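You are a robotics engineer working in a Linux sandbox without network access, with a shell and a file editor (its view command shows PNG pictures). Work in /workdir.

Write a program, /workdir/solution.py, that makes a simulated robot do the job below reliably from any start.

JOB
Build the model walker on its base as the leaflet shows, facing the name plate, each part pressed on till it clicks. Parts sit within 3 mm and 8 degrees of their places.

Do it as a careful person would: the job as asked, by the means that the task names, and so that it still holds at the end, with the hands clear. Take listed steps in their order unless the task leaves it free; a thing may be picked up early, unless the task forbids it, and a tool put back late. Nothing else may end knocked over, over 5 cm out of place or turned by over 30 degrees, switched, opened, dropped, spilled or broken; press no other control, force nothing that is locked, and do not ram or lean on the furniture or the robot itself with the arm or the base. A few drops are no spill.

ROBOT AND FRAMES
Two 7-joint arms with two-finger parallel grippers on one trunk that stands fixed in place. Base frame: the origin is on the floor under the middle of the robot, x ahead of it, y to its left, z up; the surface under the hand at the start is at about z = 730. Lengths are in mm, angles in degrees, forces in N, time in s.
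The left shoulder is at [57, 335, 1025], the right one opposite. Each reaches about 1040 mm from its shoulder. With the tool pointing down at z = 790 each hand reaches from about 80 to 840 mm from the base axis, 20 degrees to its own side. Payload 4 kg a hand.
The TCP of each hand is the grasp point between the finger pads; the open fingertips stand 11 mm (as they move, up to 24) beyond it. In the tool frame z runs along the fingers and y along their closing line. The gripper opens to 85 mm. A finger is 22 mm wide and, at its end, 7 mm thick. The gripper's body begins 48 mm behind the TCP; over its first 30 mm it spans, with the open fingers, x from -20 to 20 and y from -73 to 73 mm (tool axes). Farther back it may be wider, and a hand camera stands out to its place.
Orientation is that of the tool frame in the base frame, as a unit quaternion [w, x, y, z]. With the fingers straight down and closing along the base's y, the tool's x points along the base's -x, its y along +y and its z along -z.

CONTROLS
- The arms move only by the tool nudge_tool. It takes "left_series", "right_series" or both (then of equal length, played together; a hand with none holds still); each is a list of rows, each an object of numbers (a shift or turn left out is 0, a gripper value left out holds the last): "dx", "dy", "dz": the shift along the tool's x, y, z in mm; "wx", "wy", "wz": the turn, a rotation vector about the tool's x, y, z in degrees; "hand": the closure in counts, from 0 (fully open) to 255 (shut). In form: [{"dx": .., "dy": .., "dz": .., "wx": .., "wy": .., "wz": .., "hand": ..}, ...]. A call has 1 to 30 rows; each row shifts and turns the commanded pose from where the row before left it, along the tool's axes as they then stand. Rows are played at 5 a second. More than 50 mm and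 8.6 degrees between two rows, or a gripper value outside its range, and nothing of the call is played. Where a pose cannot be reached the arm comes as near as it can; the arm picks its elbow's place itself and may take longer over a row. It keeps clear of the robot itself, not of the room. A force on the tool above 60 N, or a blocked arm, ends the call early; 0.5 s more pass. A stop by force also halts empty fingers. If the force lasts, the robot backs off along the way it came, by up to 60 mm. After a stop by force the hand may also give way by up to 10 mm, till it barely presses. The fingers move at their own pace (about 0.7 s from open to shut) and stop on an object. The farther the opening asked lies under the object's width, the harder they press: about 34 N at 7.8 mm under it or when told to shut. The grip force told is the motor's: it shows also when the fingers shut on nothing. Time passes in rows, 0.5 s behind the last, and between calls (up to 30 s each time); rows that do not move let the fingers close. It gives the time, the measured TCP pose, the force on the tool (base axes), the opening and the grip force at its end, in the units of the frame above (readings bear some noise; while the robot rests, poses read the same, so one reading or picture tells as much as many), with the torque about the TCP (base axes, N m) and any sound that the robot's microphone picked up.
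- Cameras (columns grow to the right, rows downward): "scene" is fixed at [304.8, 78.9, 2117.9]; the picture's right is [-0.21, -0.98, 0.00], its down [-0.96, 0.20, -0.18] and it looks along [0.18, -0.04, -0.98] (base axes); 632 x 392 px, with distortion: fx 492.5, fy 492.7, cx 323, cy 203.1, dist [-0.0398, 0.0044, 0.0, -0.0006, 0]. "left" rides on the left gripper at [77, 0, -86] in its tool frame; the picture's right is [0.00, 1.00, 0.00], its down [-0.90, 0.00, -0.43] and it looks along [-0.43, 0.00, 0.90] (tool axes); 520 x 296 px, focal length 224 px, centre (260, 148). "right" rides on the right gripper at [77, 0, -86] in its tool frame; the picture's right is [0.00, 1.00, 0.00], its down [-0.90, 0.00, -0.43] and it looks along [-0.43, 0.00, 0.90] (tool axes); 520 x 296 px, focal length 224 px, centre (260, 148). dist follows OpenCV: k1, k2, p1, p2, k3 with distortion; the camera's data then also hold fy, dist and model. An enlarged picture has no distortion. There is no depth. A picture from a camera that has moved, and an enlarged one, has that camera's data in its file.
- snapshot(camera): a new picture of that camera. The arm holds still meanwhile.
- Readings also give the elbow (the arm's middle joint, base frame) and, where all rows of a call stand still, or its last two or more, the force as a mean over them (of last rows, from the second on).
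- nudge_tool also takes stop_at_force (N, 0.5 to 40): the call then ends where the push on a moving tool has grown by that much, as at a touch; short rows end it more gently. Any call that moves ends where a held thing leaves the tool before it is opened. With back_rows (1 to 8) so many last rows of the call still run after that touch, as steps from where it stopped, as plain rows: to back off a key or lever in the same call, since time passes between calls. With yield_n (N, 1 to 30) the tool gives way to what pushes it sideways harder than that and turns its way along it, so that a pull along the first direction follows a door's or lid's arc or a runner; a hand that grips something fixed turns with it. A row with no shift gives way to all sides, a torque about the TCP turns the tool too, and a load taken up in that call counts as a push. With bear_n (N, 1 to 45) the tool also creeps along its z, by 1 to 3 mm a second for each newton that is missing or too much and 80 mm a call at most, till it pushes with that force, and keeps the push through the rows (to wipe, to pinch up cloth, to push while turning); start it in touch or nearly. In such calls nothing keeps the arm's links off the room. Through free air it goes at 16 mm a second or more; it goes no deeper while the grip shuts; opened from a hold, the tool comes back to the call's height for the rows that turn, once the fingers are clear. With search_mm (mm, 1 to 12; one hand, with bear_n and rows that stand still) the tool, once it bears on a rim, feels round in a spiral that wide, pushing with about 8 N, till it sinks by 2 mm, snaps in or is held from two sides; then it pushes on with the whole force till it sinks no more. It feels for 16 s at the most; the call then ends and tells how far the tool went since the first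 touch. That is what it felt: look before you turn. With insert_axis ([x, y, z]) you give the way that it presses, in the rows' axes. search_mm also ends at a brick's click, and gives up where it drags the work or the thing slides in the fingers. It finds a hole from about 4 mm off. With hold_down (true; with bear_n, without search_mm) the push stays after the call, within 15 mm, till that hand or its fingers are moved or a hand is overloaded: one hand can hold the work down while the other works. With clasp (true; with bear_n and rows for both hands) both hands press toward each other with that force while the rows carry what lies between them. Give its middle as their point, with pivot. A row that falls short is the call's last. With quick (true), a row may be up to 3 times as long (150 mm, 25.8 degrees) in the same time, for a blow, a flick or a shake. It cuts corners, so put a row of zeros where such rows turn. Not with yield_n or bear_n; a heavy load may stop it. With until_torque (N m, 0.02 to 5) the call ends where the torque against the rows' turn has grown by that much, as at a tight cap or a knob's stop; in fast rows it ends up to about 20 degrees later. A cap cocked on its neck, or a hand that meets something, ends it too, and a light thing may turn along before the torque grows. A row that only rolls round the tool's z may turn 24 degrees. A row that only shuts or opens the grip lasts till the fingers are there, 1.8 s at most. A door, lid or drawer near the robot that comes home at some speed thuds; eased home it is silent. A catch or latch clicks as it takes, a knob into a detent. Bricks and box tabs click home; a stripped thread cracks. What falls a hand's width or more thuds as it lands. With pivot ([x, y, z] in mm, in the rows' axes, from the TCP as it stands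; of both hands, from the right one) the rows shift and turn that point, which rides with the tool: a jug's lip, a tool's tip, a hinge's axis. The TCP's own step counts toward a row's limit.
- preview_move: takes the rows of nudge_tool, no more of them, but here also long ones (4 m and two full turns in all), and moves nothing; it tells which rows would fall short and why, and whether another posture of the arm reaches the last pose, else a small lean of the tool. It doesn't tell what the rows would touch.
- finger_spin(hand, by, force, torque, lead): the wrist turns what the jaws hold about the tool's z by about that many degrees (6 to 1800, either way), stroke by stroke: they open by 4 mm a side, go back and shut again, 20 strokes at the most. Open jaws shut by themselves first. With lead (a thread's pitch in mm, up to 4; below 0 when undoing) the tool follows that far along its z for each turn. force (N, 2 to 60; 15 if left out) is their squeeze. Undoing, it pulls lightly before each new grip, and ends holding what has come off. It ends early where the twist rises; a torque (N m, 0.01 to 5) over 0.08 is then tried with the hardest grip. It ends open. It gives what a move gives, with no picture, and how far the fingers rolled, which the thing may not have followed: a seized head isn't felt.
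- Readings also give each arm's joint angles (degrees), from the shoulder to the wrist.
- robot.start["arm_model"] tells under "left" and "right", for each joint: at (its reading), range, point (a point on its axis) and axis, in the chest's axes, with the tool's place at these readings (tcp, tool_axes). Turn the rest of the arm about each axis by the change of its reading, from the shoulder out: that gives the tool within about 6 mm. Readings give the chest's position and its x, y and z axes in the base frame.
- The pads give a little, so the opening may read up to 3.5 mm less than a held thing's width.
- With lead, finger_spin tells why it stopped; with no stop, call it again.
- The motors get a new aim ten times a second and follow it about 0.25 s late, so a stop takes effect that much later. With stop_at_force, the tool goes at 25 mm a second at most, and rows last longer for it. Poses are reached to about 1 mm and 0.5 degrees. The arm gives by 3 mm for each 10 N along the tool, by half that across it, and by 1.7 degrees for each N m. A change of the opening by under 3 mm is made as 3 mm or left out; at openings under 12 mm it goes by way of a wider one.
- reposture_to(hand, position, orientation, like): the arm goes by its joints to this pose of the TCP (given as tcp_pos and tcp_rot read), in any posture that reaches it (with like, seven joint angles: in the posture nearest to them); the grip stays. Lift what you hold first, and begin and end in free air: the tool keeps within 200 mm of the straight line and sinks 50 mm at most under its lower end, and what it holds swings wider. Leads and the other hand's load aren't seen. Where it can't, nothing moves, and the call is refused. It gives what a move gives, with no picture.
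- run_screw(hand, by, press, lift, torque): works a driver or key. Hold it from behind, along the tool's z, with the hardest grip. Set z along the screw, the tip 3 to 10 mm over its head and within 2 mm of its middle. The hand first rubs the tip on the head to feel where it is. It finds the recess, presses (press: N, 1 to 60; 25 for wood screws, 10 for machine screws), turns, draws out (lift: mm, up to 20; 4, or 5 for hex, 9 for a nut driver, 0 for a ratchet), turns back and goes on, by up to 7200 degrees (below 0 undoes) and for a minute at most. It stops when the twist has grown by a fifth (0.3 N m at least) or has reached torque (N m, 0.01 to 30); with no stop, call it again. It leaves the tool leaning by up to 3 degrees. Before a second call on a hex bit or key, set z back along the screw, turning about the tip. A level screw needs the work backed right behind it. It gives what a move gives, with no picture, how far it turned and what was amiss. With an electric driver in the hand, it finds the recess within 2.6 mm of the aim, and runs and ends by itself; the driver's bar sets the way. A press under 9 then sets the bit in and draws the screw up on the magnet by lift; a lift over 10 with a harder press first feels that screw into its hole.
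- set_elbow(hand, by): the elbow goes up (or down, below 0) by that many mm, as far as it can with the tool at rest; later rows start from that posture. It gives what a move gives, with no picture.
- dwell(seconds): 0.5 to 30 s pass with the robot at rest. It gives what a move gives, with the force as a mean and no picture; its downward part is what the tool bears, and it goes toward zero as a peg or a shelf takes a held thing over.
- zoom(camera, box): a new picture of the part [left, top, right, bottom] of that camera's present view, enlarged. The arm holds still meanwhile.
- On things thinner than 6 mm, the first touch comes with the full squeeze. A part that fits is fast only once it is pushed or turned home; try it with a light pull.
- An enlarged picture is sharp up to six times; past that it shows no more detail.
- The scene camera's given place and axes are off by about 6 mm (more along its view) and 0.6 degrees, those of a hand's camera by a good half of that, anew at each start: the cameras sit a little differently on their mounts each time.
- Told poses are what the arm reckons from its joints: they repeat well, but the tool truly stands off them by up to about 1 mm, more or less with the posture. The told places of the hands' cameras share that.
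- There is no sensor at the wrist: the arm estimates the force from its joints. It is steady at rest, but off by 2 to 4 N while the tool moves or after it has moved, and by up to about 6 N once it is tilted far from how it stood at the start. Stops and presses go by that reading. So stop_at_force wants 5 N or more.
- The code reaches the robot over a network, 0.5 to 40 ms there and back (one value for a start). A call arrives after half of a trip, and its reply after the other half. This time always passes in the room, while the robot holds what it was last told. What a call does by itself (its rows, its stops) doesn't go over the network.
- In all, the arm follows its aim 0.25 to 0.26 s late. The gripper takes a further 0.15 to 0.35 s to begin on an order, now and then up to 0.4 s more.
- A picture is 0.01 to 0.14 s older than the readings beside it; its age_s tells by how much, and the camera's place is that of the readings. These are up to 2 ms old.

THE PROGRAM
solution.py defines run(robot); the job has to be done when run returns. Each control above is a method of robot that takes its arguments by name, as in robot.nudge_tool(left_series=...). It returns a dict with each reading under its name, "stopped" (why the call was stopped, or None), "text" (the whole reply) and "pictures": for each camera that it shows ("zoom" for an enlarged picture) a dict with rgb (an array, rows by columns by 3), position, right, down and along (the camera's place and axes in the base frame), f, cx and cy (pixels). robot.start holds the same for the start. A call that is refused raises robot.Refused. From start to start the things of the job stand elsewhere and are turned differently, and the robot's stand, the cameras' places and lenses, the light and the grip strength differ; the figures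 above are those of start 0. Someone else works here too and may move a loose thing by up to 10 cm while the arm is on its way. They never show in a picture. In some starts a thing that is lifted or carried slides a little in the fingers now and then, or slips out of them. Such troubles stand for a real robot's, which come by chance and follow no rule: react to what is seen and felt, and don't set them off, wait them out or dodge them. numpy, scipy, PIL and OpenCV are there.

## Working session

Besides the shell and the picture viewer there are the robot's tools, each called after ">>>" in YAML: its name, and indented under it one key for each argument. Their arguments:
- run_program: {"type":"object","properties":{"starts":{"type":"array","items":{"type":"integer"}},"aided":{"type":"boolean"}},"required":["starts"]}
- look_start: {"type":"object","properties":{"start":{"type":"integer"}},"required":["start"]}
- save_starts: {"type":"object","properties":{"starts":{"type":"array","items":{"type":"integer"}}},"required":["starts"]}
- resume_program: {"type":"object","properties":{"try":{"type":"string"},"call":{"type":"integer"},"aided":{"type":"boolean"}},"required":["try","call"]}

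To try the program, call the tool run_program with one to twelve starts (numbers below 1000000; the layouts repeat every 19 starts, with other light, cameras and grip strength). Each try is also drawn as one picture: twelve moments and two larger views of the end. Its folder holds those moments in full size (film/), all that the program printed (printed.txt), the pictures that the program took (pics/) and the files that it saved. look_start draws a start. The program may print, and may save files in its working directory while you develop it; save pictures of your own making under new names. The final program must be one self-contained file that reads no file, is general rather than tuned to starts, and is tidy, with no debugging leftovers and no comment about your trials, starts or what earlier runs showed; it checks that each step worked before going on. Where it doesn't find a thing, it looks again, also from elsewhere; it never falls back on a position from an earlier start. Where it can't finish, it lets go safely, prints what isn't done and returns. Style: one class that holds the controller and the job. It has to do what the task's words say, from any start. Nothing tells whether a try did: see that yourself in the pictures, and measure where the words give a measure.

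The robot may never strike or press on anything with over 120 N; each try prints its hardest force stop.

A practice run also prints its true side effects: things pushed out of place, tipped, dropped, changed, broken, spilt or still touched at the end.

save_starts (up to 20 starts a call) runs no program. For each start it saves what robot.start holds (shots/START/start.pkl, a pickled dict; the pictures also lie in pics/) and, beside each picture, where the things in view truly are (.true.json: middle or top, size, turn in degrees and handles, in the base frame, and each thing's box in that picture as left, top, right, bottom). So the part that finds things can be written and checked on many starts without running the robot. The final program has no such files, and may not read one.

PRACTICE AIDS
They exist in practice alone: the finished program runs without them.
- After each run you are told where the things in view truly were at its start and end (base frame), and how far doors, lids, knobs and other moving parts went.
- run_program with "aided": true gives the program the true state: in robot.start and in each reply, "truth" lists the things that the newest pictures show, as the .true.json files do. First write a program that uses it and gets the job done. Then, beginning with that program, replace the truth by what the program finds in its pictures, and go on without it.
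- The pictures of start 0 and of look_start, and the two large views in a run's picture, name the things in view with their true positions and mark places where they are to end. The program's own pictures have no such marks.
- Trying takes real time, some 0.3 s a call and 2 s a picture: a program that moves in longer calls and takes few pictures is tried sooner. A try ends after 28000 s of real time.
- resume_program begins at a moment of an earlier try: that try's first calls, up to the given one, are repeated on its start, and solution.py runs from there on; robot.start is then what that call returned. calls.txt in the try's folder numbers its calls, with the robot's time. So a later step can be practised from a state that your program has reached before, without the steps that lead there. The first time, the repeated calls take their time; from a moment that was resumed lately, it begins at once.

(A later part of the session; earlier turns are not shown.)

```bash
cd /workdir/dev && cat src/e_exec.py
```

```text
    # ------------------------------------------------------------ handling

    def settle(self, goal, point, **options):
        """Go straight to a pose, then take out what the arm's friction has left of the way at a point of the tool."""
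        self.slide(goal, **options)
        for _ in range(2):
            miss = apply(goal, point) - apply(self.tool(), point)
            if norm(miss) > 0.8:
                self.play([shift(*np.clip(0.8 * miss, -2, 2)) @ self.aims[self.hand]])

    def has_room(self, name, goal, width):
        """Whether the working hand has room round a part at this tool pose."""
        ground = self.ground(name)
        return (clearance(ground.close, goal, finger_points(width, min(width + 8, 85))) > -0.5
                and clearance(ground.wide, goal, HAND_POINTS) > 0)

    def check_place(self, target):
        """Make sure that the held part, as it now sits in the fingers, can be brought to the target."""
        held = self.held
        distance, angle = apart(held.planned, held.tool)
        if (distance > 2.5 or angle > 4) and not self.has_room(held.name, target @ held.tool, held.width):
            raise RuntimeError(f"the {held.name} has shifted too far in the fingers")
        if not self.reachable(line(self.aims[self.hand], shift(z=-4) @ target @ held.tool)):
            raise RuntimeError(f"the arm does not reach the place for the {held.name}")

    def fetch(self, name, move):
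        """Take a part; tell whether it still lay as the move supposes."""
        piece, grip = self.parts[name], move.grip
        self.use(move.hand)
        if move.afresh:
            self.assume(READY)
        self.go(move.source @ grip.tool @ shift(z=-grip.standoff - 10))
        self.set_gap(grip.gap)
        for glance in range(5):
            before, radius = self.poses[name], 9 if glance else 24
            result = self.find_near(self.look(apply(before, piece.corners), radius), name, radius)
            self.say(f"  sight {result.score:.2f} moved {np.round(apart(before, result.pose, piece.centre), 1)}")  #DEV
            if result.score < LIKELY:
                self.lose(name, apply(before, piece.centre))
                return False
            level = self.levelled(name, result.pose)
            self.poses[name] = pose = result.pose if level is None else level
            distance, angle = apart(move.source, pose, piece.centre)
            if distance > 20 or angle > 15 or not self.has_room(name, pose @ grip.tool, grip.width):
                return False
            if glance and max(apart(before, pose, piece.centre)) < 1.8:
                break
            self.slide(pose @ grip.tool @ shift(z=6 - grip.standoff))
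        else:
            return False
        if not self.reachable(line(self.aims[self.hand], pose @ grip.tool)):
            return False
        self.settle(pose @ grip.tool, (0, 0, fingertip(grip.width)), stride=6, stop_at_force=9)
        off = untwist(inv(pose @ grip.tool) @ self.tool())
        self.set_gap(0)
        self.say(f"  gap {self.gap()} of {grip.width}, force {self.reading[self.hand + '_gripper_force']} off {off.round(1)}")  #DEV
        if abs(self.gap() - grip.width) > 4:
            self.set_gap(grip.gap)
            raise RuntimeError(f"the fingers did not close on the {name}")
        self.held = Record(name=name, width=grip.width, standoff=grip.standoff, planned=grip.tool,
                           tool=grip.tool @ twist(off * (1, 0, 1, 0, 1, 0)))
        return True

    def held_pose(self):
        return self.tool() @ inv(self.held.tool)

    def carry(self, target, seated):
        if not self.travel(self.waiting_pose(self.held.name, target, seated) @ self.held.tool):
            raise RuntimeError(f"there is no way to carry the {self.held.name}")

    def let_go(self):
        held, self.held = self.held, None
        self.set_gap(held.width + (8 if self.bold else 12))
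        self.slide(self.aims[self.hand] @ shift(z=-held.standoff), 15)

    def see_held(self):
        """Measure how the part sits between the fingers. It counts as having slid only where that fits far better."""
        held, piece = self.held, self.parts[self.held.name]
        view = self.look(apply(self.held_pose(), piece.corners), 14)
        guess, pinch = view.tool @ inv(held.tool), view.tool @ shift(z=fingertip(held.width) - 8)
        held.sight = unit(apply(guess, piece.centre) - view.pose[:3, 3])
        across = unit(np.cross(view.tool[:3, 1], held.sight))
        axes = frame(axes=np.c_[across, np.cross(held.sight, across), held.sight])

        def slid(x, z, angle):
            return pinch @ shift(x, 0, z) @ turn("y", angle) @ inv(pinch) @ guess

        def merit(result):
            distance, angle = apart(result.pose, guess, piece.centre)
            return result.score - min(0.04 + 0.016 * angle + 0.015 * distance, 0.25) * (result is not fast)

        fast = self.judge(view, held.name, guess, HELD_FAST, axes)
        results = [fast] + [self.judge(view, held.name, slid(0, 0, angle), PIVOTED, axes) for angle in range(-8, 9, 4)]
        if max(result.score for result in results) < SURE:
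            poses = [slid(x, z, angle) for x in (-7, 0, 7) for z in (-7, 0, 7) for angle in range(-42, 43, 6)]
            poses.sort(key=lambda pose: -overlap(view, piece, pose, self.others(held.name)))
            results += [self.judge(view, held.name, pose, IN_FINGERS, view.tool) for pose in poses[:5]]
        best = max(results, key=merit)
        aside, _, deeper = (best.pose @ inv(guess) @ pinch - pinch)[:3, 3] @ axes[:3, :3]
        if aside > 2.6:  # it has slid toward the fingertips, and so away from the camera too
            best.pose = shift(*held.sight * (1.25 * (aside - 1) - deeper)) @ best.pose
        self.say(f"  held {fast.score:.2f} {max(r.score for r in results[1:]):.2f} {'fast' if best is fast else 'LOOSE'} changed {untwist(inv(held.tool) @ inv(best.pose) @ view.tool).round(1)}")  #DEV
        if best.score < 0.8:
            raise RuntimeError(f"the {held.name} cannot be made out between the fingers")
        held.tool = inv(best.pose) @ view.tool

    def assembly(self, names):
        return joined([self.parts[name] for name in names])

    def see_mounted(self, view, names, walker, spread):
        """The walker's pose as some of its parts show it, with the play in their joints, and how well they agree."""
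        others = [(self.parts[name], walker @ self.parts[name].seat) for name in self.built if name not in names]
        return fit([view], self.assembly(names), walker, spread, others=others + self.others("walker"))

    def see_footing(self, view):
        """Measure the walker's place by its base and legs, which have the least play."""
        pose, agree = self.see_mounted(view, self.built[:3], self.poses["walker"], STANDING)
        self.say(f"  footing {agree:.2f} changed {untwist(inv(self.poses['walker']) @ pose).round(1)}")  #DEV
        if agree > 0.4 and max(apart(pose, self.poses["walker"])) < 5:
            self.poses["walker"] = upright(pose)

    def vantages(self, names):
        """Tool poses round the held part's waiting place; from the first the camera sees most of the named parts."""
        camera, held, walker = self.cameras[self.hand], self.held, self.poses["walker"]
        piece, shape = self.parts[held.name], self.assembly(names)

        def shown(tool):
            view = Record(**lens_of(camera.first), pose=tool @ camera.mount, hiding=[(finger_shape(self.gap()), tool)])
            others = [(self.shapes["walker"], walker), (piece, tool @ inv(held.tool))]
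            return visible_edges(view, shape, walker, others).worth.sum()

        waiting = self.waiting_pose(held.name, walker @ piece.seat, True) @ held.tool
        return sorted((shift(x, y, 12) @ waiting for x in (-45, 0, 45) for y in (-45, 0, 45)), key=shown, reverse=True)

    def see_seat(self):
        """Carry the held part to where its seat is in plain view, and measure that; None if the walker was moved."""
        piece, walker = self.parts[self.held.name], upright(self.poses["walker"])
        if not any(self.travel(tool) for tool in self.vantages(piece.parents)):
            self.carry(walker @ piece.seat, True)
        view = self.look(apply(walker, self.assembly(piece.parents + piece.beside).corners), 12)
        whole = self.judge(view, "walker", walker, STANDING)
        self.say(f"  walker {whole.score:.2f} changed {untwist(inv(walker) @ whole.pose).round(1)}")  #DEV
        if whole.score < SURE:
            moved = self.find_near(view, "walker", 20)
            whole = moved if moved.score > max(whole.score + 0.15, SURE) else whole
        if whole.score < LIKELY:
            self.relocate("walker", walker[:3, 3])
            return None
        if max(apart(whole.pose, walker)) > 7:
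            self.poses["walker"] = whole.pose
            return None
        if "base" in piece.parents:
            self.poses["walker"] = whole.pose
            return whole.pose @ piece.seat
        seat, tip, play = whole.pose @ piece.seat, (0, 0, piece.peg_height), np.zeros(3)
        for name in piece.parents:
            pose, agree = self.see_mounted(view, [name], whole.pose, IN_JOINT)
            corners = apply(self.parts[name].seat, self.parts[name].corners)
            sunk = apply(whole.pose, corners)[:, 2].min() - apply(pose, corners)[:, 2].min()
            sight = apply(seat, tip) - view.pose[:3, 3]
            seen = apply(pose @ piece.seat, tip) + sight * sunk / min(sight[2], -0.6 * norm(sight))
            play += (seen - apply(seat, tip)) * (agree > 0.45) / len(piece.parents)
            self.say(f"  play {agree:.2f} {(seen - apply(seat, tip)).round(1)} turned {untwist(inv(whole.pose) @ pose)[3:].round(1)}")  #DEV
        return shift(*play) @ seat

    def set_down(self, target):
        """Stand the held part on the table at the target."""
        held, piece = self.held, self.parts[self.held.name]
        self.carry(target, False)
        self.see_held()
        self.check_place(target)
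        self.slide(shift(z=4) @ target @ held.tool, 8, stop_at_force=9)
        foot = apply(inv(target @ held.tool), (*apply(target, piece.centre)[:2], TABLE))
        self.settle(shift(z=-0.3) @ target @ held.tool, foot, stride=2)
        self.poses[held.name] = target
        self.let_go()

    def lower(self, depth):
        """Sink till the hand or what it holds touches something."""
        start = self.aims[self.hand]
        self.nudge(self.rows(line(start, shift(z=-depth) @ start, max(3, depth / 29))), stop_at_force=5)
        self.aims[self.hand] = self.tool()

    def put_aside(self):
        """Set the held part down on a free spot, whichever way up the grip allows."""
        held, piece = self.held, self.parts[self.held.name]
        ground, now = self.ground(held.name), self.held_pose()
        grip = Record(tool=held.tool, cost=0, fingers=finger_points(held.width, min(held.width + 12, 85)))
        spots = self.free_spots(piece, ground)
        places = [shift(*spot, TABLE) @ turn("z", yaw) @ rest for spot in spots
                  for rest in piece.rests if abs(rest[2, :3]).max() > 0.94 for yaw in range(0, 360, 45)]
        costs = [self.place_costs(shift(z=1.5) @ place, [grip], ground, False)[HANDS.index(self.hand), 0]
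                 + apart(place, now)[1] / 90 - place[2, 2] for place in places]
        for i in np.argsort(costs)[:12]:
            if np.isfinite(costs[i]) and self.travel(shift(z=20) @ places[i] @ held.tool):
                break
        else:
            if spots:
                self.travel(shift(*(spots[0] - apply(now, piece.centre)[:2])) @ self.tool())
        self.lower(apply(self.held_pose(), piece.corners)[:, 2].min() - TABLE + 5)
        self.poses[held.name] = self.held_pose()
        self.let_go()

    # ------------------------------------------------------------ pressing

    def push(self, piece, height):
        """Press straight down from this height over the seat, ease off, and tell what stopped the part."""
        clicks, pops, resting, start = self.clicks, self.pops, self.lift_force(), self.tool()[:3, 3]
        heights, outcome = [np.inf, np.inf, np.inf, height], None
        trace = ""  #DEV
        while outcome is None:
            drift, near_limit = self.tool()[:2, 3] - start[:2], self.lift_force() - resting > piece.most - 3
            back = np.clip(0.6 * (np.clip(drift, -0.9, 0.9) - drift), -0.6, 0.6)
            self.play([shift(*back, -1 if near_limit else -2) @ self.aims[self.hand]])
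            heights.append(height + self.tool()[2, 3] - start[2])
            trace += f" {heights[-1]:.1f}/{self.lift_force() - resting:.0f}"  #DEV
            at_limit = self.lift_force() - resting > piece.most or heights[-1] < -5 or len(heights) > 32
            if self.pops > pops:
                outcome = "pop"
            elif self.clicks > clicks:
                outcome = "click" if heights[-1] < 2.5 or at_limit else None
            elif heights[-1] > piece.peg_height - 3.5 and heights[-4] - heights[-1] < 0.8:
                outcome = "tip"
            elif at_limit:
                outcome = "jam"
        self.say(f"  push{trace} {outcome}")  #DEV
        self.slide(shift(z=0.5) @ self.tool(), 6)
        return outcome, heights[-1]

    def press(self, seat):
        """Push the held part onto its peg. Where it lands on the tip, it is lifted and tried on the next likeliest spot.

        The height of the tip also tells how far the picture has misjudged the joint along its line of sight.
        """
        held, piece = self.held, self.parts[self.held.name]
        spots = level_grid((-7, -7), (29, 29), 0, 0.5).reshape(-1, 3)[:, :2]
        catches, untried = norm(spots[:, None] - spots, axis=2) < 1.2, np.ones(len(spots))
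        rising, error, tips = held.sight / min(held.sight[2], -0.6), np.zeros(3), []
        for _ in range(9):
            if tips:
                self.steer(shift(z=3) @ self.tool())
            belief = untried * np.exp(-norm(spots - error[:2], axis=1) ** 2 / 4)
            aside = spots[(catches @ belief).argmax()]
            for height in error[2] + piece.peg_height + np.array([3.2, 2.2, 1.2]):
                self.steer(shift(*aside, height) @ seat @ held.tool)
            tried = (self.held_pose() - seat)[:3, 3]
            outcome, height = self.push(piece, tried[2] - error[2])
            self.say(f"  aside {aside} air {tried.round(1)} landed {(self.held_pose() - seat)[:3, 3].round(1)}")  #DEV
            if outcome == "click":
                height = max(height + error[2], 0 if piece.overhung else -4)
                held.tool = inv(shift(*-rising * height) @ self.held_pose()) @ self.tool()
            if outcome != "tip":
                break
            untried[norm(spots - tried[:2], axis=1) < 1.2] *= 0.15
            tips.append(height + error[2] - piece.peg_height)
            error = rising * np.clip(max(tips), -4, 6) * (abs(max(tips)) > 1.3)
        return outcome

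    def square_up(self):
        """With the part clicked home and still held, take out the lean and twist that the joints' play allows.

        The torso is centred by way of the head, which is twisted to and fro by less and less.
        """
        held, piece = self.held, self.parts[self.held.name]
        self.see_footing(self.look(apply(self.poses["walker"], self.assembly(self.built[:3]).corners), 8))
        seat = shift(z=0.3 if piece.overhung else -0.5) @ self.poses["walker"] @ piece.seat
        for twists in [(6.5, -5.5, 4.7, -4, 3.3)] * (held.name == "head") + [()]:
            for _ in range(4):
                distance, angle = apart(seat @ held.tool, self.tool(), (0, 0, fingertip(held.width) - 8))
                self.say(f"  square {(self.tool() - seat @ held.tool)[:3, 3].round(1)} {angle:.1f} force {self.reading[self.hand + '_wrist_force']}")  #DEV
                if distance > 0.7 or angle > 1:
                    self.steer(seat @ held.tool)
            aim = self.aims[self.hand] @ inv(held.tool)
            stops = [aim @ turn("z", angle) @ held.tool for angle in (0, *twists, 0)]
            if twists:
                self.play([pose for a, b in zip(stops, stops[1:]) for pose in line(a, b, swerve=5) + [b, b]])

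    def tamp(self, name):
        """Push with the shut fingertips on top of a part that stands on its peg; tell whether it clicked home."""
        piece = self.parts[name]
        crown, ground = apply(self.poses["walker"] @ piece.seat, piece.crown), self.ground(None)
        self.set_gap(0)
        for lean in (0, 12, 24):
            for goal in self.viewpoints(crown, fingertip(0), lean):
                if clearance(ground.wide, goal, HAND_POINTS) > 3 and self.travel(shift(z=18) @ goal):
                    outcome, _ = self.push(piece, 18)
                    self.slide(shift(z=25) @ self.aims[self.hand])
                    return outcome == "click"
        return False

    def mount(self, name):
        """Press the held part onto the walker."""
        held, piece = self.held, self.parts[name]
        for _ in range(5):
            seat = self.see_seat()
            if seat is None:
                continue
            self.see_held()
            self.carry(seat, True)
            self.check_place(seat)
            self.slide(seat @ piece.hover @ held.tool, 10, stop_at_force=9)
            self.see_held()
            self.slide(seat @ piece.hover @ held.tool, 5)
            self.slide(shift(z=piece.peg_height + 4.5) @ seat @ held.tool, 5)
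            outcome = self.press(seat)
            if outcome == "click":
                self.square_up()
                self.let_go()
                return
            if outcome == "jam":
                before = held.tool
                self.see_held()
                off = untwist(inv(seat) @ self.held_pose())
                self.say(f"  no click, off {off.round(1)}")  #DEV
                if norm(off[:2]) < 2 and off[2] < piece.peg_height - 3 and max(apart(before, held.tool)) > 2.5:
                    self.poses[name] = self.held_pose()
                    self.let_go()
                    if not self.tamp(name):
                        raise RuntimeError(f"the {name} stands on its peg but does not click")
                    return
            self.slide(shift(z=piece.peg_height + 7) @ self.aims[self.hand], 4)
            self.slide(self.waiting_pose(name, seat, True) @ held.tool, 8)
            if outcome == "pop":
                break
        raise RuntimeError(f"the {name} does not go onto its peg")

    # ------------------------------------------------------------ the whole job

    def prepare(self):
        """Clear the scene camera's view, find the kit and calibrate the hands' cameras on the base."""
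        for hand in HANDS:
            self.hand = hand
            self.use(None)
        scene = self.cameras["scene"]
        scene.correction = np.eye(4)
        views = self.survey()
        seen = self.poses["walker"][:2, 3]
        first = apply(self.poses.get("bent leg", np.eye(4)), self.parts["bent leg"].centre)
        for hand in sorted(HANDS, key=lambda hand: SIDE[hand] * first[1]):
            self.use(hand)
            self.calibrate()
        error = shift(*(self.poses["walker"][:2, 3] - seen))
        self.say(f"scene error {error[:2, 3].round(1)} found {list(self.poses)}")  #DEV
        scene.correction = inv(camera_pose(scene.first)) @ error @ camera_pose(scene.first)
        self.rim = error @ self.rim
        for view in views:
            view.pose, view.rim = error @ view.pose, self.rim
        self.poses = {name: pose if name == "walker" else error @ pose for name, pose in self.poses.items()}
        self.mark_room(views)

    def advance(self, name):
        """Make one move that brings a part nearer to its seat, or onto it."""
        if name not in self.poses:
            self.relocate(name, self.last_seen.get(name, np.mean(self.bounds, 0)))
        move = self.plan(name)
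        self.say(f"{name}{'!' * self.bold}: " + ", ".join(f"{m.hand} {np.degrees(np.arccos(-(m.source @ m.grip.tool)[2, 2] * .9999)):.0f}>{np.degrees(np.arccos(-(m.target @ m.grip.tool)[2, 2] * .9999)):.0f} w{m.grip.width}" for m in move.chain))  #DEV
        self.bad_grips.append((name, move.grip.tool))
        if not self.fetch(name, move):
            if apart(self.poses.get(name, np.eye(4)), move.source)[0] > 3:
                self.bad_grips.pop()
            return
        if move.seated:
            self.mount(name)
            self.poses.pop(name)
            self.built.append(name)
            self.shapes["walker"] = self.assembly(self.built)
            self.say(f"the {name} has clicked home")
            self.devcheck(name)  #DEV
        else:
            self.set_down(move.target)
        self.bad_grips.pop()

    def free_hand(self):
        """After a mishap: put down what the hand holds, or draw it back from what it may touch."""
        if self.held:
            self.put_aside()
        elif self.hand and self.tool()[2, 3] < TABLE + 200:
            self.aims[self.hand] = self.tool()
            self.slide(self.tool() @ shift(z=-30), 15)

    def attempt(self, step, *arguments):
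        """Run a step and tell whether it went through; if not, free the hand for the next try."""
        try:
            step(*arguments)
            return True
        except Exception as mishap:
            self.say(f"trouble: {mishap}")
            if not isinstance(mishap, RuntimeError): import traceback; self.say("trouble" + traceback.format_exc()[-500:])  #DEV
        for _ in range(2):
            try:
                self.free_hand()
                break
            except Exception as mishap:
                self.say(f"trouble: {mishap}")
        return False

    def build(self):
        if any(self.attempt(self.prepare) for _ in range(4)):
            for name in list(self.parts)[1:]:
                for _ in range(14):
                    if name not in self.built:
                        self.attempt(self.advance, name)
                if name not in self.built:
                    break
        self.attempt(self.use, None)
        missing = [name for name in self.parts if name not in self.built]
        self.say(f"not done: {', '.join(missing)}" if missing else "the walker is built")


def run(robot):
    WalkerBuilder(robot).build()
```

```bash
cd /workdir/dev && sed -n 115,245p src/d_job.py; cat rec.py
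```

```text
                if apart(self.tool(), goal)[0] > 8:
                    self.aims[self.hand] = self.tool()
                    raise RuntimeError("the hand fell short of its pose")
                return True
        return False

    def rise(self):
        """Draw the working hand up and toward its shoulder, well over all things on the table."""
        self.aims[self.hand] = now = self.tool()
        if now[2, 3] < TABLE + 250:
            back = unit(SHOULDER[:2] * (1, SIDE[self.hand]) - now[:2, 3]) * np.clip(now[0, 3] - 450, 0, 120)
            goal = shift(*back, TABLE + 265 - now[2, 3]) @ now
            if not self.travel(goal):
                self.slide(shift(z=TABLE + 215 - now[2, 3]) @ now, 40)
                self.slide(goal, 40)

    def assume(self, joints):
        """Raise the working hand and put its arm into a known posture."""
        self.rise()
        pose = posture(self.chains[self.hand], joints)[0]
        *xyz, w = Rotation.from_matrix(pose[:3, :3]).as_quat().tolist()
        try:
            self.reading = self.robot.reposture_to(hand=self.hand, position=pose[:3, 3].tolist(),
                                                   orientation=[w, *xyz], like=joints.tolist())
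        except self.robot.Refused as refusal:
            raise RuntimeError(f"the arm cannot change its posture: {refusal}") from refusal
        self.aims[self.hand] = self.tool() if self.reading["stopped"] else pose

    def use(self, hand):
        """Make this the working hand, or none; the one that worked till now is parked."""
        if self.hand not in (None, hand):
            self.assume(np.r_[PARKED[:6], np.clip(self.joints()[6], -120, 120)])
        self.hand = hand

    def go(self, goal):
        """Bring the empty working hand to a pose, if need be by way of its ready posture."""
        if not self.travel(goal):
            self.assume(READY)
            if not self.travel(goal):
                raise RuntimeError("the hand finds no way to its pose")

    # ------------------------------------------------------------ looking

    def zoom(self, name, low, high):
        camera = self.cameras[name]
        size = np.array(camera.first["rgb"].shape[1::-1])
        half = size * np.clip(((high - low) / size).max(), 1 / 6, 1) / 2
        middle = np.clip((low + high) / 2, half, size - half)
        reply = self.robot.zoom(camera=name, box=np.rint(np.r_[middle - half, middle + half]).astype(int).tolist())
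        return reply["pictures"]["zoom"]

    def pixels_of(self, name, pose, points):
        return project(Record(**lens_of(self.cameras[name].first), pose=pose), points)

    def look(self, points=None, margin=10.0):
        """A view from the working hand: of the room round the points, or else as wide as it can be."""
        camera = self.cameras[self.hand]
        if points is None:
            picture = self.robot.snapshot(camera=self.hand)["pictures"][self.hand]
        else:
            around = (points[:, None] + margin * np.r_[np.eye(3), -np.eye(3)]).reshape(-1, 3)
            pixels = self.pixels_of(self.hand, self.tool() @ camera.mount, around)
            picture = self.zoom(self.hand, pixels.min(0), pixels.max(0))
        view = develop(picture, camera, self.rim)
        view.picture, view.tool = picture, camera_pose(picture) @ inv(camera.mount)
        view.hiding = [(finger_shape(self.gap()), view.tool)]
        return view

    def overview(self, low, high):
        """Enlarged views from the scene camera that cover the table between two corners."""
        camera = self.cameras["scene"]
        size = np.array(camera.first["rgb"].shape[1::-1])
        table = level_grid(low, ((high - low) / 10).astype(int) + 1, TABLE + 15, 10).reshape(-1, 3)
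        pixels = np.clip(self.pixels_of("scene", camera_pose(camera.first) @ camera.correction, table), 0, size - 1)
        tile, corner = size / 3, pixels.min(0)
        tiles = np.unique(((pixels - corner) // (tile - 4)), axis=0) * (tile - 4) + corner - 2
        return [develop(self.zoom("scene", at, at + tile), camera, self.rim) for at in tiles]

    def others(self, name):
        """Shape and pose of every known thing but one."""
        poses = {**self.poses, self.held.name: self.held_pose()} if self.held else self.poses
        return [(self.shapes[other], pose) for other, pose in poses.items() if other != name]

    def lose(self, name, spot):
        self.poses.pop(name, None)
        self.last_seen[name] = spot

    def judge(self, view, name, pose, spread, axes=np.eye(4), others=None, reaches=(4, 2, 1)):
        """Fit a thing to a view: its pose, and a score that is over 1 where colours and edges agree with it."""
        others = self.others(name) if others is None else others
        pose, agree = fit([view], self.shapes[name], pose, spread, axes, others, reaches)
        return Record(pose=pose, score=overlap(view, self.shapes[name], pose, others) + 0.6 * agree)

    def levelled(self, name, pose):
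        """The pose laid exactly on the table, or None if it is no way for the thing to lie there."""
        shape = self.shapes[name]
        rest = max(shape.rests, key=lambda rest: rest[2, :3] @ pose[2, :3])
        turned = pose[:3, :3] @ rest[:3, :3].T
        yaw = np.degrees(np.arctan2(turned[1, 0] - turned[0, 1], turned[0, 0] + turned[1, 1]))
        level = turn("z", yaw) @ rest
        level = shift(*(apply(pose, shape.centre) - apply(level, shape.centre))[:2], TABLE) @ level
        distance, angle = apart(level, pose, shape.centre)
        return level if distance < 3 and angle < 5 else None

    def find_near(self, view, name, radius):
        """The best fit of a thing that lies as it was last seen, but may be shifted and turned on the table."""
        shape, level = self.shapes[name], self.levelled(name, self.poses[name])
        pose, spread = (self.poses[name], ANYHOW) if level is None else (level, ON_TABLE)
        if name == "walker":
            pose, spread = upright(pose), STANDING
        spot = apply(pose, shape.centre)[:2]
        found = search([view], shape, [shift(*-spot, -TABLE) @ pose], spot, radius)
        guesses = [pose] + [guess for score, guess in found[:4] if score > found[0][0] - 0.15]
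        return max((self.judge(view, name, guess, spread) for guess in guesses), key=lambda result: result.score)

    def survey(self):
        """Find the base, the parts and the leaflet in the scene camera's pictures."""
        self.rim = table_rim(develop(self.cameras["scene"].first, self.cameras["scene"]))
        low, high = np.array([330.0, -420]), np.array([880.0, 420])
        views = self.overview(low, high + (100, 0))
        patches = blobs(views, low, high, (1, 1, 1, 0))
        self.poses = {}
        for laid_out in (True, False):
            offers = []
            for name, piece in self.parts.items():
                for spot, area in patches:
                    if name not in self.poses and (area > 6000) == (name == "base"):
                        found = search(views, piece, piece.rests[:1] if laid_out else piece.rests, spot, 14)
                        offers += [(score, name, pose) for score, pose in found[:1] if score > 0.72]
            for _, name, pose in sorted(offers, key=lambda offer: (offer[1] == "head", -offer[0])):
                spot = apply(pose, self.parts[name].centre)


import pickle as _pickle, traceback as _tb, time as _time
class _Rec:
    def __init__(s,r): s.r=r; s.start=r.start; s.Refused=r.Refused; s.f=open('log.pkl','wb'); _pickle.dump(r.start,s.f)
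    def __getattr__(s,n):
        def call(**k):
            try: o=getattr(s.r,n)(**k)
            except s.Refused as e:
                _pickle.dump((n,k,str(e)),s.f); s.f.flush(); raise
            _pickle.dump((n,k,o),s.f); s.f.flush(); return o
        return call
def _say(self,text):
    t=f"{self.reading['time_s']:6.1f} s  {text}"
    open('say.txt','a').write(t+'\n')
    if str(text).startswith(('trouble','not done','the walker is','heard','looking')): print(t[:110])
WalkerBuilder.say=_say
_run=run
def run(robot):
    try: _run(_Rec(robot))
    except Exception: print(_tb.format_exc()[-900:])
_TN=dict(zip(['model base','bent model leg','straight model leg','model hip block','model torso','claw arm','lamp arm','model head'],['base','bent leg','straight leg','hip','torso','claw arm','lamp arm','head']))
def _errors(things):
    K=kit(); T={_TN[t['name']]:t for t in things if t['name'] in _TN}; o=''
    if 'base' not in T: return 'no base'
    B=shift(*T['base']['centre'][:2],730)@turn('z',T['base']['yaw'])
    for n in list(K)[1:]:
        if n in T:
            V=np.vstack([b.corners for b in K[n].bodies]); e=apply(inv(B),T[n]['centre'])-apply(K[n].seat,(V.min(0)+V.max(0))/2)
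            o+=f" {n[:4]} {e[0]:.1f},{e[1]:.1f},{e[2]:.1f}/{(T[n]['yaw']-T['base']['yaw']+180)%360-180:.0f}/{T[n]['tilt']:.0f}"
    return o
_run2=run
def run(robot):
    _run2(robot)
    if 'truth' in robot.start:
        t=robot.snapshot(camera='scene')['truth']; e=_errors(t if isinstance(t,list) else t['things']); print(e); open('say.txt','a').write('ERR'+e+'\n')
def _devcheck(self,name):
    if name not in ('lamp arm','head','claw arm'): return
    W=self.poses['walker']; view=self.look(apply(W,self.shapes['walker'].corners),8)
    B,ag=self.see_mounted(view,self.built[:3],W,STANDING); J=self.judge(view,'walker',W,STANDING); s=f"  check {J.score:.2f} base {ag:.2f}"
    for n in self.built[3:]:
        P=self.parts[n]; q,ag=self.see_mounted(view,[n],J.pose,IN_JOINT); e=apply(inv(B@P.seat),apply(q@P.seat,P.centre))-P.centre
        s+=f" {n[:4]} {e[0]:.1f},{e[1]:.1f}/{untwist(inv(B)@q)[5]:.1f}:{ag:.2f}"
    self.say(s)
WalkerBuilder.devcheck=_devcheck
```

>>> run_program:
  starts: [106,16,18,108]
  aided: true

```text
start 106: the program ran to its end; ended at 602 s after 561 calls; force stops 0; side effects: none; picture: runs/021_start106/film.png
truly, at the start (base frame, mm): model base middle [716.0, 32.0, 741.0], turned -79.0 degrees; bent model leg middle [719.0, -121.0, 740.0], turned -170.0 degrees; straight model leg middle [458.0, 127.0, 740.0], turned 55.0 degrees; model hip block middle [536.0, 5.0, 742.0], turned -145.0 degrees; model torso middle [536.0, -111.0, 755.0], turned 82.0 degrees; claw arm middle [652.0, -308.0, 745.0], turned -120.0 degrees; lamp arm middle [554.0, 125.0, 742.0], turned -165.0 degrees; model head middle [672.0, -230.0, 740.0], turned -5.0 degrees; yellow plug middle [596.0, 307.0, 736.0], turned -90.0 degrees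; blue plug middle [596.0, 257.0, 736.0], turned -90.0 degrees; yellow plug middle [596.0, 349.0, 736.0], turned -90.0 degrees; yellow patch lead middle [504.0, 328.0, 733.0]; blue plug middle [596.0, 215.0, 736.0], turned -90.0 degrees; blue patch lead middle [504.0, 236.0, 733.0]; white plug middle [596.0, 399.0, 736.0], turned -90.0 degrees; white patch lead middle [504.0, 421.0, 733.0]
truly, at the end (base frame, mm): model base middle [720.0, 33.0, 741.0], turned -80.0 degrees; bent model leg middle [704.0, 52.0, 784.0], turned -78.0 degrees; straight model leg middle [734.0, 15.0, 783.0], turned -80.0 degrees; model hip block middle [719.0, 34.0, 827.0], turned -80.0 degrees; model torso middle [724.0, 34.0, 855.0], turned -80.0 degrees; claw arm middle [699.0, 72.0, 843.0], turned -80.0 degrees; lamp arm middle [717.0, -10.0, 844.0], turned -79.0 degrees; model head middle [720.0, 34.0, 882.0], turned -80.0 degrees; a piano key middle [509.0, -448.0, 738.0], turned -92.0 degrees; d piano key middle [509.0, -500.0, 738.0], turned -89.0 degrees; white patch lead middle [504.0, 421.0, 733.0]; black piano key middle [528.0, -396.0, 744.0], turned -93.0 degrees; high c piano key middle [509.0, -552.0, 738.0], turned -87.0 degrees; f piano key middle [509.0, -604.0, 738.0], turned -92.0 degrees; yellow patch lead middle [504.0, 328.0, 733.0]; white plug middle [596.0, 441.0, 736.0], turned -90.0 degrees
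 601.8 s  the walker is built
 bent -0.5,0.5,0.4/2/0 stra -0.8,0.5,-0.6/0/0 hip -1.2,1.0,0.5/0/0 tors -0.3,1.9,-0.5/0/0 claw -0.0,0.7,0.2/0/1 lamp -0.2,1.7,1.2/1/1 head -1.0,1.2,-0.5/0/0

start 16: the program ran to its end; ended at 676 s after 608 calls; force stops 0; side effects: none; picture: runs/021_start16/film.png
truly, at the start (base frame, mm): model base middle [599.0, -15.0, 741.0], turned -170.0 degrees; bent model leg middle [472.0, -76.0, 740.0], turned 48.0 degrees; straight model leg middle [613.0, 211.0, 740.0], turned -89.0 degrees; model hip block middle [606.0, -217.0, 742.0], turned 68.0 degrees; model torso middle [453.0, -189.0, 755.0], turned -87.0 degrees; claw arm middle [759.0, 51.0, 745.0], turned -30.0 degrees; lamp arm middle [751.0, -100.0, 742.0], turned 150.0 degrees; model head middle [403.0, 43.0, 740.0], turned -121.0 degrees; blue plug middle [546.0, 265.0, 736.0], turned -90.0 degrees; blue patch lead middle [454.0, 286.0, 733.0]; blue plug middle [546.0, 307.0, 736.0], turned -90.0 degrees; yellow plug middle [546.0, 357.0, 736.0], turned -90.0 degrees; yellow patch lead middle [454.0, 378.0, 733.0]; yellow plug middle [546.0, 399.0, 736.0], turned -90.0 degrees; black piano key middle [477.0, -346.0, 744.0], turned -93.0 degrees; white plug middle [546.0, 449.0, 736.0], turned -90.0 degrees
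truly, at the end (base frame, mm): model base middle [599.0, -14.0, 741.0], turned -169.0 degrees; bent model leg middle [617.0, 3.0, 784.0], turned -169.0 degrees; straight model leg middle [580.0, -27.0, 784.0], turned -170.0 degrees; model hip block middle [599.0, -12.0, 827.0], turned -171.0 degrees; model torso middle [600.0, -15.0, 856.0], turned -170.0 degrees; claw arm middle [638.0, 8.0, 843.0], turned -168.0 degrees; lamp arm middle [556.0, -9.0, 843.0], turned -170.0 degrees; model head middle [599.0, -12.0, 883.0], turned -169.0 degrees; d piano key middle [459.0, -450.0, 738.0], turned -89.0 degrees; high c piano key middle [459.0, -502.0, 738.0], turned -87.0 degrees; white patch lead middle [455.0, 471.0, 733.0]; a piano key middle [459.0, -398.0, 738.0], turned -92.0 degrees; f piano key middle [459.0, -554.0, 738.0], turned -92.0 degrees; yellow patch lead middle [454.0, 378.0, 733.0]; white plug middle [546.0, 449.0, 736.0], turned -90.0 degrees; white plug middle [546.0, 491.0, 736.0], turned -90.0 degrees
 352.7 s  trouble: the hand fell short of its pose
 355.7 s  trouble: the hand fell short of its pose
 377.7 s  trouble: the claw arm slipped out of the fingers
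 378.8 s  looking for the claw arm
 440.7 s  trouble: the hand fell short of its pose
 443.7 s  trouble: the hand fell short of its pose
 550.0 s  trouble: the lamp arm slipped out of the fingers
 551.1 s  looking for the lamp arm
 676.4 s  the walker is built
 bent 0.1,-0.3,0.4/0/0 stra 0.1,-1.1,0.4/-1/1 hip -0.4,-0.2,0.5/-2/0 tors -0.8,-1.1,0.5/-1/0 claw -0.5,0.5,0.2/1/2 lamp -0.8,-1.0,0.2/-1/1 head -0.4,-1.0,0.5/0/0

start 18: the program ran to its end; ended at 1035 s after 860 calls; force stops 0; side effects: none; picture: runs/021_start18/film.png
truly, at the start (base frame, mm): model base middle [684.0, 6.0, 741.0], turned 17.0 degrees; bent model leg middle [638.0, -190.0, 740.0], turned -92.0 degrees; straight model leg middle [552.0, -72.0, 740.0], turned 125.0 degrees; model hip block middle [536.0, -246.0, 742.0], turned -132.0 degrees; model torso middle [726.0, -225.0, 755.0], turned 125.0 degrees; claw arm middle [816.0, -101.0, 745.0], turned 6.0 degrees; lamp arm middle [478.0, 70.0, 742.0], turned -74.0 degrees; model head middle [573.0, 99.0, 740.0], turned 110.0 degrees; black piano key middle [528.0, -346.0, 744.0], turned -93.0 degrees; blue patch lead middle [504.0, 286.0, 733.0]; blue plug middle [596.0, 265.0, 736.0], turned -90.0 degrees; a piano key middle [509.0, -398.0, 738.0], turned -92.0 degrees; blue plug middle [596.0, 307.0, 736.0], turned -90.0 degrees; black piano key middle [688.0, -331.0, 744.0], turned -93.0 degrees; yellow plug middle [596.0, 357.0, 736.0], turned -90.0 degrees; yellow patch lead middle [504.0, 378.0, 733.0]
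truly, at the end (base frame, mm): model base middle [686.0, 4.0, 741.0], turned 15.0 degrees; bent model leg middle [713.0, 3.0, 754.0], turned -157.0 degrees; straight model leg middle [597.0, 1.0, 774.0], turned 101.0 degrees; model hip block middle [536.0, -246.0, 742.0], turned -132.0 degrees; model torso middle [726.0, -225.0, 755.0], turned 125.0 degrees; claw arm middle [816.0, -101.0, 745.0], turned 6.0 degrees; lamp arm middle [478.0, 70.0, 742.0], turned -74.0 degrees; model head middle [573.0, 99.0, 740.0], turned 110.0 degrees; d piano key middle [509.0, -450.0, 738.0], turned -89.0 degrees; high c piano key middle [509.0, -502.0, 738.0], turned -87.0 degrees; white patch lead middle [504.0, 471.0, 733.0]; a piano key middle [509.0, -398.0, 738.0], turned -92.0 degrees; f piano key middle [509.0, -554.0, 738.0], turned -92.0 degrees; yellow patch lead middle [504.0, 378.0, 733.0]; black piano key middle [528.0, -346.0, 744.0], turned -93.0 degrees; low c piano key middle [509.0, -606.0, 738.0], turned -87.0 degrees
 187.6 s  heard 'pop'
 187.6 s  trouble: there is no way to carry the straight leg
 285.4 s  trouble: the hand fell short of its pose
 368.6 s  trouble: the hand fell short of its pose
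 452.8 s  trouble: the hand fell short of its pose
 472.9 s  looking for the walker
 501.2 s  looking for the walker
 531.7 s  looking for the walker
 562.0 s  looking for the walker
 592.0 s  looking for the walker
 619.8 s  trouble: the straight leg does not go onto its peg
 643.7 s  trouble: the straight leg slipped out of the fingers
 644.8 s  looking for the straight leg
 828.9 s  trouble: the straight leg does not go onto its peg
 850.5 s  trouble: the straight leg slipped out of the fingers
 851.6 s  looking for the straight leg
 925.6 s  looking for the straight leg
1035.0 s  not done: straight leg, hip, torso, claw arm, lamp arm, head
 bent 46.8,5.0,-29.6/-172/94 stra -107.7,9.9,-9.6/86/21 hip -209.6,-200.9,-84.5/-147/0 tors -20.6,-233.8,-100.5/110/0 claw 140.4,-120.4,-97.8/-9/99 lamp -225.9,129.7,-100.8/-89/72 head -84.6,122.0,-142.5/95/0

start 108: the program ran to its end; ended at 479 s after 433 calls; force stops 0; side effects: none; picture: runs/021_start108/film.png
truly, at the start (base frame, mm): model base middle [576.0, 201.0, 741.0], turned 100.0 degrees; bent model leg middle [570.0, -91.0, 740.0], turned 139.0 degrees; straight model leg middle [766.0, 161.0, 740.0], turned 52.0 degrees; model hip block middle [833.0, 45.0, 742.0], turned 125.0 degrees; model torso middle [772.0, -182.0, 755.0], turned 152.0 degrees; claw arm middle [418.0, 176.0, 745.0], turned -158.0 degrees; lamp arm middle [610.0, 29.0, 742.0], turned -14.0 degrees; model head middle [531.0, 27.0, 740.0], turned -42.0 degrees; blue patch lead middle [504.0, 336.0, 733.0]; blue plug middle [596.0, 315.0, 736.0], turned -90.0 degrees; yellow patch lead middle [504.0, 428.0, 733.0]; blue plug middle [596.0, 357.0, 736.0], turned -90.0 degrees; black piano key middle [527.0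, -296.0, 744.0], turned -93.0 degrees; yellow plug middle [596.0, 407.0, 736.0], turned -90.0 degrees; yellow plug middle [596.0, 449.0, 736.0], turned -90.0 degrees; a piano key middle [509.0, -348.0, 738.0], turned -92.0 degrees
truly, at the end (base frame, mm): model base middle [576.0, 201.0, 741.0], turned 100.0 degrees; bent model leg middle [592.0, 183.0, 784.0], turned 99.0 degrees; straight model leg middle [562.0, 220.0, 783.0], turned 100.0 degrees; model hip block middle [577.0, 202.0, 827.0], turned 99.0 degrees; model torso middle [573.0, 201.0, 855.0], turned 100.0 degrees; claw arm middle [597.0, 163.0, 843.0], turned 101.0 degrees; lamp arm middle [580.0, 245.0, 843.0], turned 100.0 degrees; model head middle [576.0, 202.0, 882.0], turned 100.0 degrees; f piano key middle [509.0, -504.0, 738.0], turned -92.0 degrees; high c piano key middle [509.0, -452.0, 738.0], turned -87.0 degrees; d piano key middle [509.0, -400.0, 738.0], turned -89.0 degrees; yellow patch lead middle [504.0, 428.0, 733.0]; white patch lead middle [505.0, 521.0, 733.0]; low c piano key middle [509.0, -556.0, 738.0], turned -87.0 degrees; a piano key middle [509.0, -348.0, 738.0], turned -92.0 degrees; blue patch lead middle [504.0, 336.0, 733.0]
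 479.1 s  the walker is built
 bent 0.5,0.3,0.4/-1/0 stra 0.1,0.3,-0.6/0/0 hip 0.8,0.6,0.5/-1/0 tors 0.5,0.7,-0.5/0/0 claw 1.0,0.6,0.2/1/1 lamp 0.6,0.5,0.2/0/0 head 1.0,0.8,-0.5/0/0
```

```bash
cd /workdir/runs && head -70 021_start18/say.txt | cut -c1-220; grep -n "" 021_start18/calls.txt | sed -n 130,190p | cut -c1-200
```

```text
   6.6 s  leaflet namespace(span=array([-268.13763362,  137.86236638]), x=np.float64(854.8473947242634), slope=np.float64(-0.05999999999999989))
  47.2 s  left camera is off by [-0.6  0.4  1.9 -0.1 -0.2  0.4], edges agree 0.69
  83.9 s  right camera is off by [ 1.8 -0.5 -0.8 -0.  -0.5  0.2], edges agree 0.71
  83.9 s  scene error [2.2 0.2] found ['torso', 'hip', 'bent leg', 'straight leg', 'claw arm', 'lamp arm', 'head', 'walker']
  83.9 s  leaflet namespace(span=array([-267.91043816,  138.08956184]), x=np.float64(857.0859104217432), slope=np.float64(-0.05999999999999989))
  83.9 s  bent leg: right 33>60 w18, right 15>15 w17
  91.2 s    sight 1.42 moved [2.  2.3]
  92.4 s    sight 1.45 moved [0.3 0.2]
  95.5 s    gap 18.0 of 18, force 35.9 off [-0.7  0.4 -0.2  0.1  0.1  0. ]
  98.9 s    held 1.39 1.40 fast changed [ 0.4 -0.5  0.2 -0.   0.   0.1]
 105.1 s  bent leg: right 15>15 w17
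 116.1 s    sight 1.37 moved [1.1 0.6]
 117.4 s    sight 1.37 moved [0.4 0.3]
 120.8 s    gap 17.1 of 17, force 35.8 off [-0.3 -0.6 -0.4 -0.2  0.  -0. ]
 128.9 s    walker 1.43 changed [ 0.4 -0.5 -0.   0.   0.   0.2]
 128.9 s    held 1.34 1.38 fast changed [ 0.5 -0.3  0.4 -0.   0.  -0. ]
 132.0 s    held 1.28 1.35 LOOSE changed [-0.4 -0.2 -0.1 -0.1  0.5 -0.5]
 143.4 s    push 8.2/1 7.1/1 6.0/3 4.8/5 4.6/8 4.3/10 2.9/10 2.4/12 2.1/13 -1.7/11 click
 144.3 s    aside [0. 0.] air [ 0.6 -0.4 10.3] landed [-0.   0.3 -1.7]
 144.3 s    footing 0.78 changed [-0.5  0.5  0.  -0.   0.  -0.3]
 144.3 s    square [0.6 0.3 0.5] 0.3 force [-1.0, -1.5, -1.4]
 145.2 s    square [0.3 0.5 0.5] 0.4 force [0.9, -0.1, -2.5]
 145.9 s    square [-0.1  0.8  0.5] 0.3 force [1.0, -0.2, -3.1]
 146.7 s    square [-0.1  0.6  0.5] 0.3 force [-0.6, -0.3, 1.3]
 149.6 s  the bent leg has clicked home
 149.6 s  straight leg: right 33>60 w18, left 15>15 w17
 154.6 s    sight 1.44 moved [1.4 4.1]
 155.8 s    sight 1.47 moved [0.8 0.3]
 159.7 s    gap 18.0 of 18, force 35.9 off [ 0.2 -0.4 -0.3  0.3 -0.2 -0.2]
 162.9 s    held 1.34 1.38 fast changed [ 0.2 -0.9  0.2 -0.   0.   0. ]
 169.9 s  straight leg: right 15>15 w18
 178.8 s    sight 1.42 moved [1.3 0.6]
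 180.0 s    sight 1.43 moved [0.2 0.4]
 184.1 s    gap 18.0 of 18, force 35.7 off [ 0.2  0.2 -0.5 -0.3 -0.   0.2]
 187.6 s  heard 'pop'
 187.6 s    walker 0.98 changed [ 0.3  0.9  0.   0.   0.  -0.6]
 187.6 s    held 0.70 1.35 LOOSE changed [  4.6  -1.2   1.6  -2.3 -16.3  -0.6]
 187.6 s  trouble: there is no way to carry the straight leg
 198.8 s  straight leg: left 15>15 w17
 213.7 s    sight 1.34 moved [0.9 0.3]
 214.6 s    sight 1.10 moved [0.4 0.2]
 218.9 s    gap 16.8 of 17, force 35.8 off [-0.2 -0.1  0.1 -0.1  0.1 -0.2]
 221.2 s    walker 0.99 changed [-1.  -1.7 -0.  -0.   0.   0.1]
 221.2 s    held 1.21 1.28 LOOSE changed [ 1.   0.2  0.5  0.4 -0.6 -0.2]
 225.6 s    held 1.19 1.19 fast changed [ 0.  0.  0. -0. -0.  0.]
 231.9 s    push 19.5/2 19.4/5 19.4/6 tip
 233.1 s    aside [0. 0.] air [ 1.9 -0.1 19.5] landed [ 0.5  0.1 19.1]
 238.2 s    push 13.2/3 13.2/5 13.1/7 tip
 239.1 s    aside [ 0.5 -2. ] air [ 0.6 -2.5 19.2] landed [ 0.9 -2.6 19.2]
 244.2 s    push 13.1/2 13.1/4 13.0/6 tip
 245.1 s    aside [-0.5 -1. ] air [ 0.6 -1.5 19.1] landed [ 0.4 -1.4 19.1]
 250.2 s    push 13.2/3 13.1/5 13.0/7 tip
 251.1 s    aside [-1. -2.] air [-0.9 -1.  19.2] landed [-0.3 -1.9 19.1]
 256.2 s    push 13.0/2 13.0/5 13.0/7 tip
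 257.1 s    aside [ 2.  -2.5] air [ 1.  -4.1 19. ] landed [ 1.7 -4.2 18.9]
 262.2 s    push 12.9/3 13.1/5 13.0/7 tip
 263.2 s    aside [ 2.5 -2.5] air [ 2.4 -3.7 18.9] landed [ 3.4 -3.7 19.2]
 268.2 s    push 13.1/2 13.1/5 13.0/7 tip
 269.2 s    aside [-1.  -3.5] air [ 2.2 -2.  19.1] landed [ 1.8 -2.2 19.1]
 274.3 s    push 12.8/2 12.8/5 12.8/8 tip
 275.2 s    aside [-1.  -3.5] air [-0.5 -2.  18.8] landed [-0.5 -2.7 19.1]
 280.3 s    push 13.1/3 13.1/5 13.1/8 tip
 281.4 s    aside [-1.5 -3.5] air [-1.  -3.7 19.1] landed [-1.4 -4.2 19.1]
 285.4 s  trouble: the hand fell short of its pose
 291.9 s  straight leg: left 30>30 w17
 296.0 s    sight 1.43 moved [0.3 0.4]
 297.3 s    sight 1.40 moved [0.4 0.2]
 302.2 s    gap 17.1 of 17, force 35.7 off [ 0.   0.2  0.6  0.1 -0.  -0.3]
 304.6 s    walker 0.99 changed [ 0.3 -0.  -0.  -0.  -0.  -0. ]
 304.6 s    held 1.48 1.49 fast changed [ 0.5  0.   0.4 -0.  -0.   0. ]
130:130 180.0 s nudge_tool
131:131 180.0 s zoom
132:132 180.5 s preview_move
133:133 182.2 s nudge_tool
134:134 182.9 s nudge_tool
135:135 184.1 s nudge_tool
136:136 184.3 s preview_move
137:137 187.6 s nudge_tool
138:138 187.6 s zoom
139:139 188.6 s zoom
140:140 191.6 s preview_move
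141:141 191.6 s preview_move
142:142 191.9 s preview_move
143:143 194.2 s nudge_tool
144:144 196.5 s nudge_tool
145:145 197.6 s nudge_tool
146:146 198.8 s nudge_tool
147:147 200.8 s preview_move
148:148 202.8 s nudge_tool
149:149 206.5 s reposture_to
150:150 206.6 s preview_move
151:151 212.1 s nudge_tool
152:152 213.7 s nudge_tool
153:153 213.7 s zoom
154:154 214.6 s nudge_tool
155:155 214.7 s zoom
156:156 215.0 s preview_move
157:157 216.9 s nudge_tool
158:158 217.6 s nudge_tool
159:159 218.9 s nudge_tool
160:160 219.1 s preview_move
161:161 221.2 s nudge_tool
162:162 221.3 s zoom
163:163 222.6 s zoom
164:164 223.0 s preview_move
165:165 224.6 s nudge_tool
166:166 224.6 s preview_move
167:167 225.6 s nudge_tool
168:168 225.6 s zoom
169:169 226.8 s nudge_tool
170:170 227.5 s nudge_tool
171:171 228.3 s nudge_tool
172:172 229.0 s nudge_tool
173:173 229.7 s nudge_tool
174:174 230.5 s nudge_tool
175:175 231.2 s nudge_tool
176:176 231.9 s nudge_tool
177:177 233.1 s nudge_tool
178:178 233.8 s nudge_tool
179:179 234.5 s nudge_tool
180:180 235.2 s nudge_tool
181:181 236.0 s nudge_tool
182:182 236.7 s nudge_tool
183:183 237.4 s nudge_tool
184:184 238.2 s nudge_tool
185:185 239.1 s nudge_tool
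186:186 239.8 s nudge_tool
187:187 240.5 s nudge_tool
188:188 241.3 s nudge_tool
189:189 242.0 s nudge_tool
190:190 242.7 s nudge_tool
```

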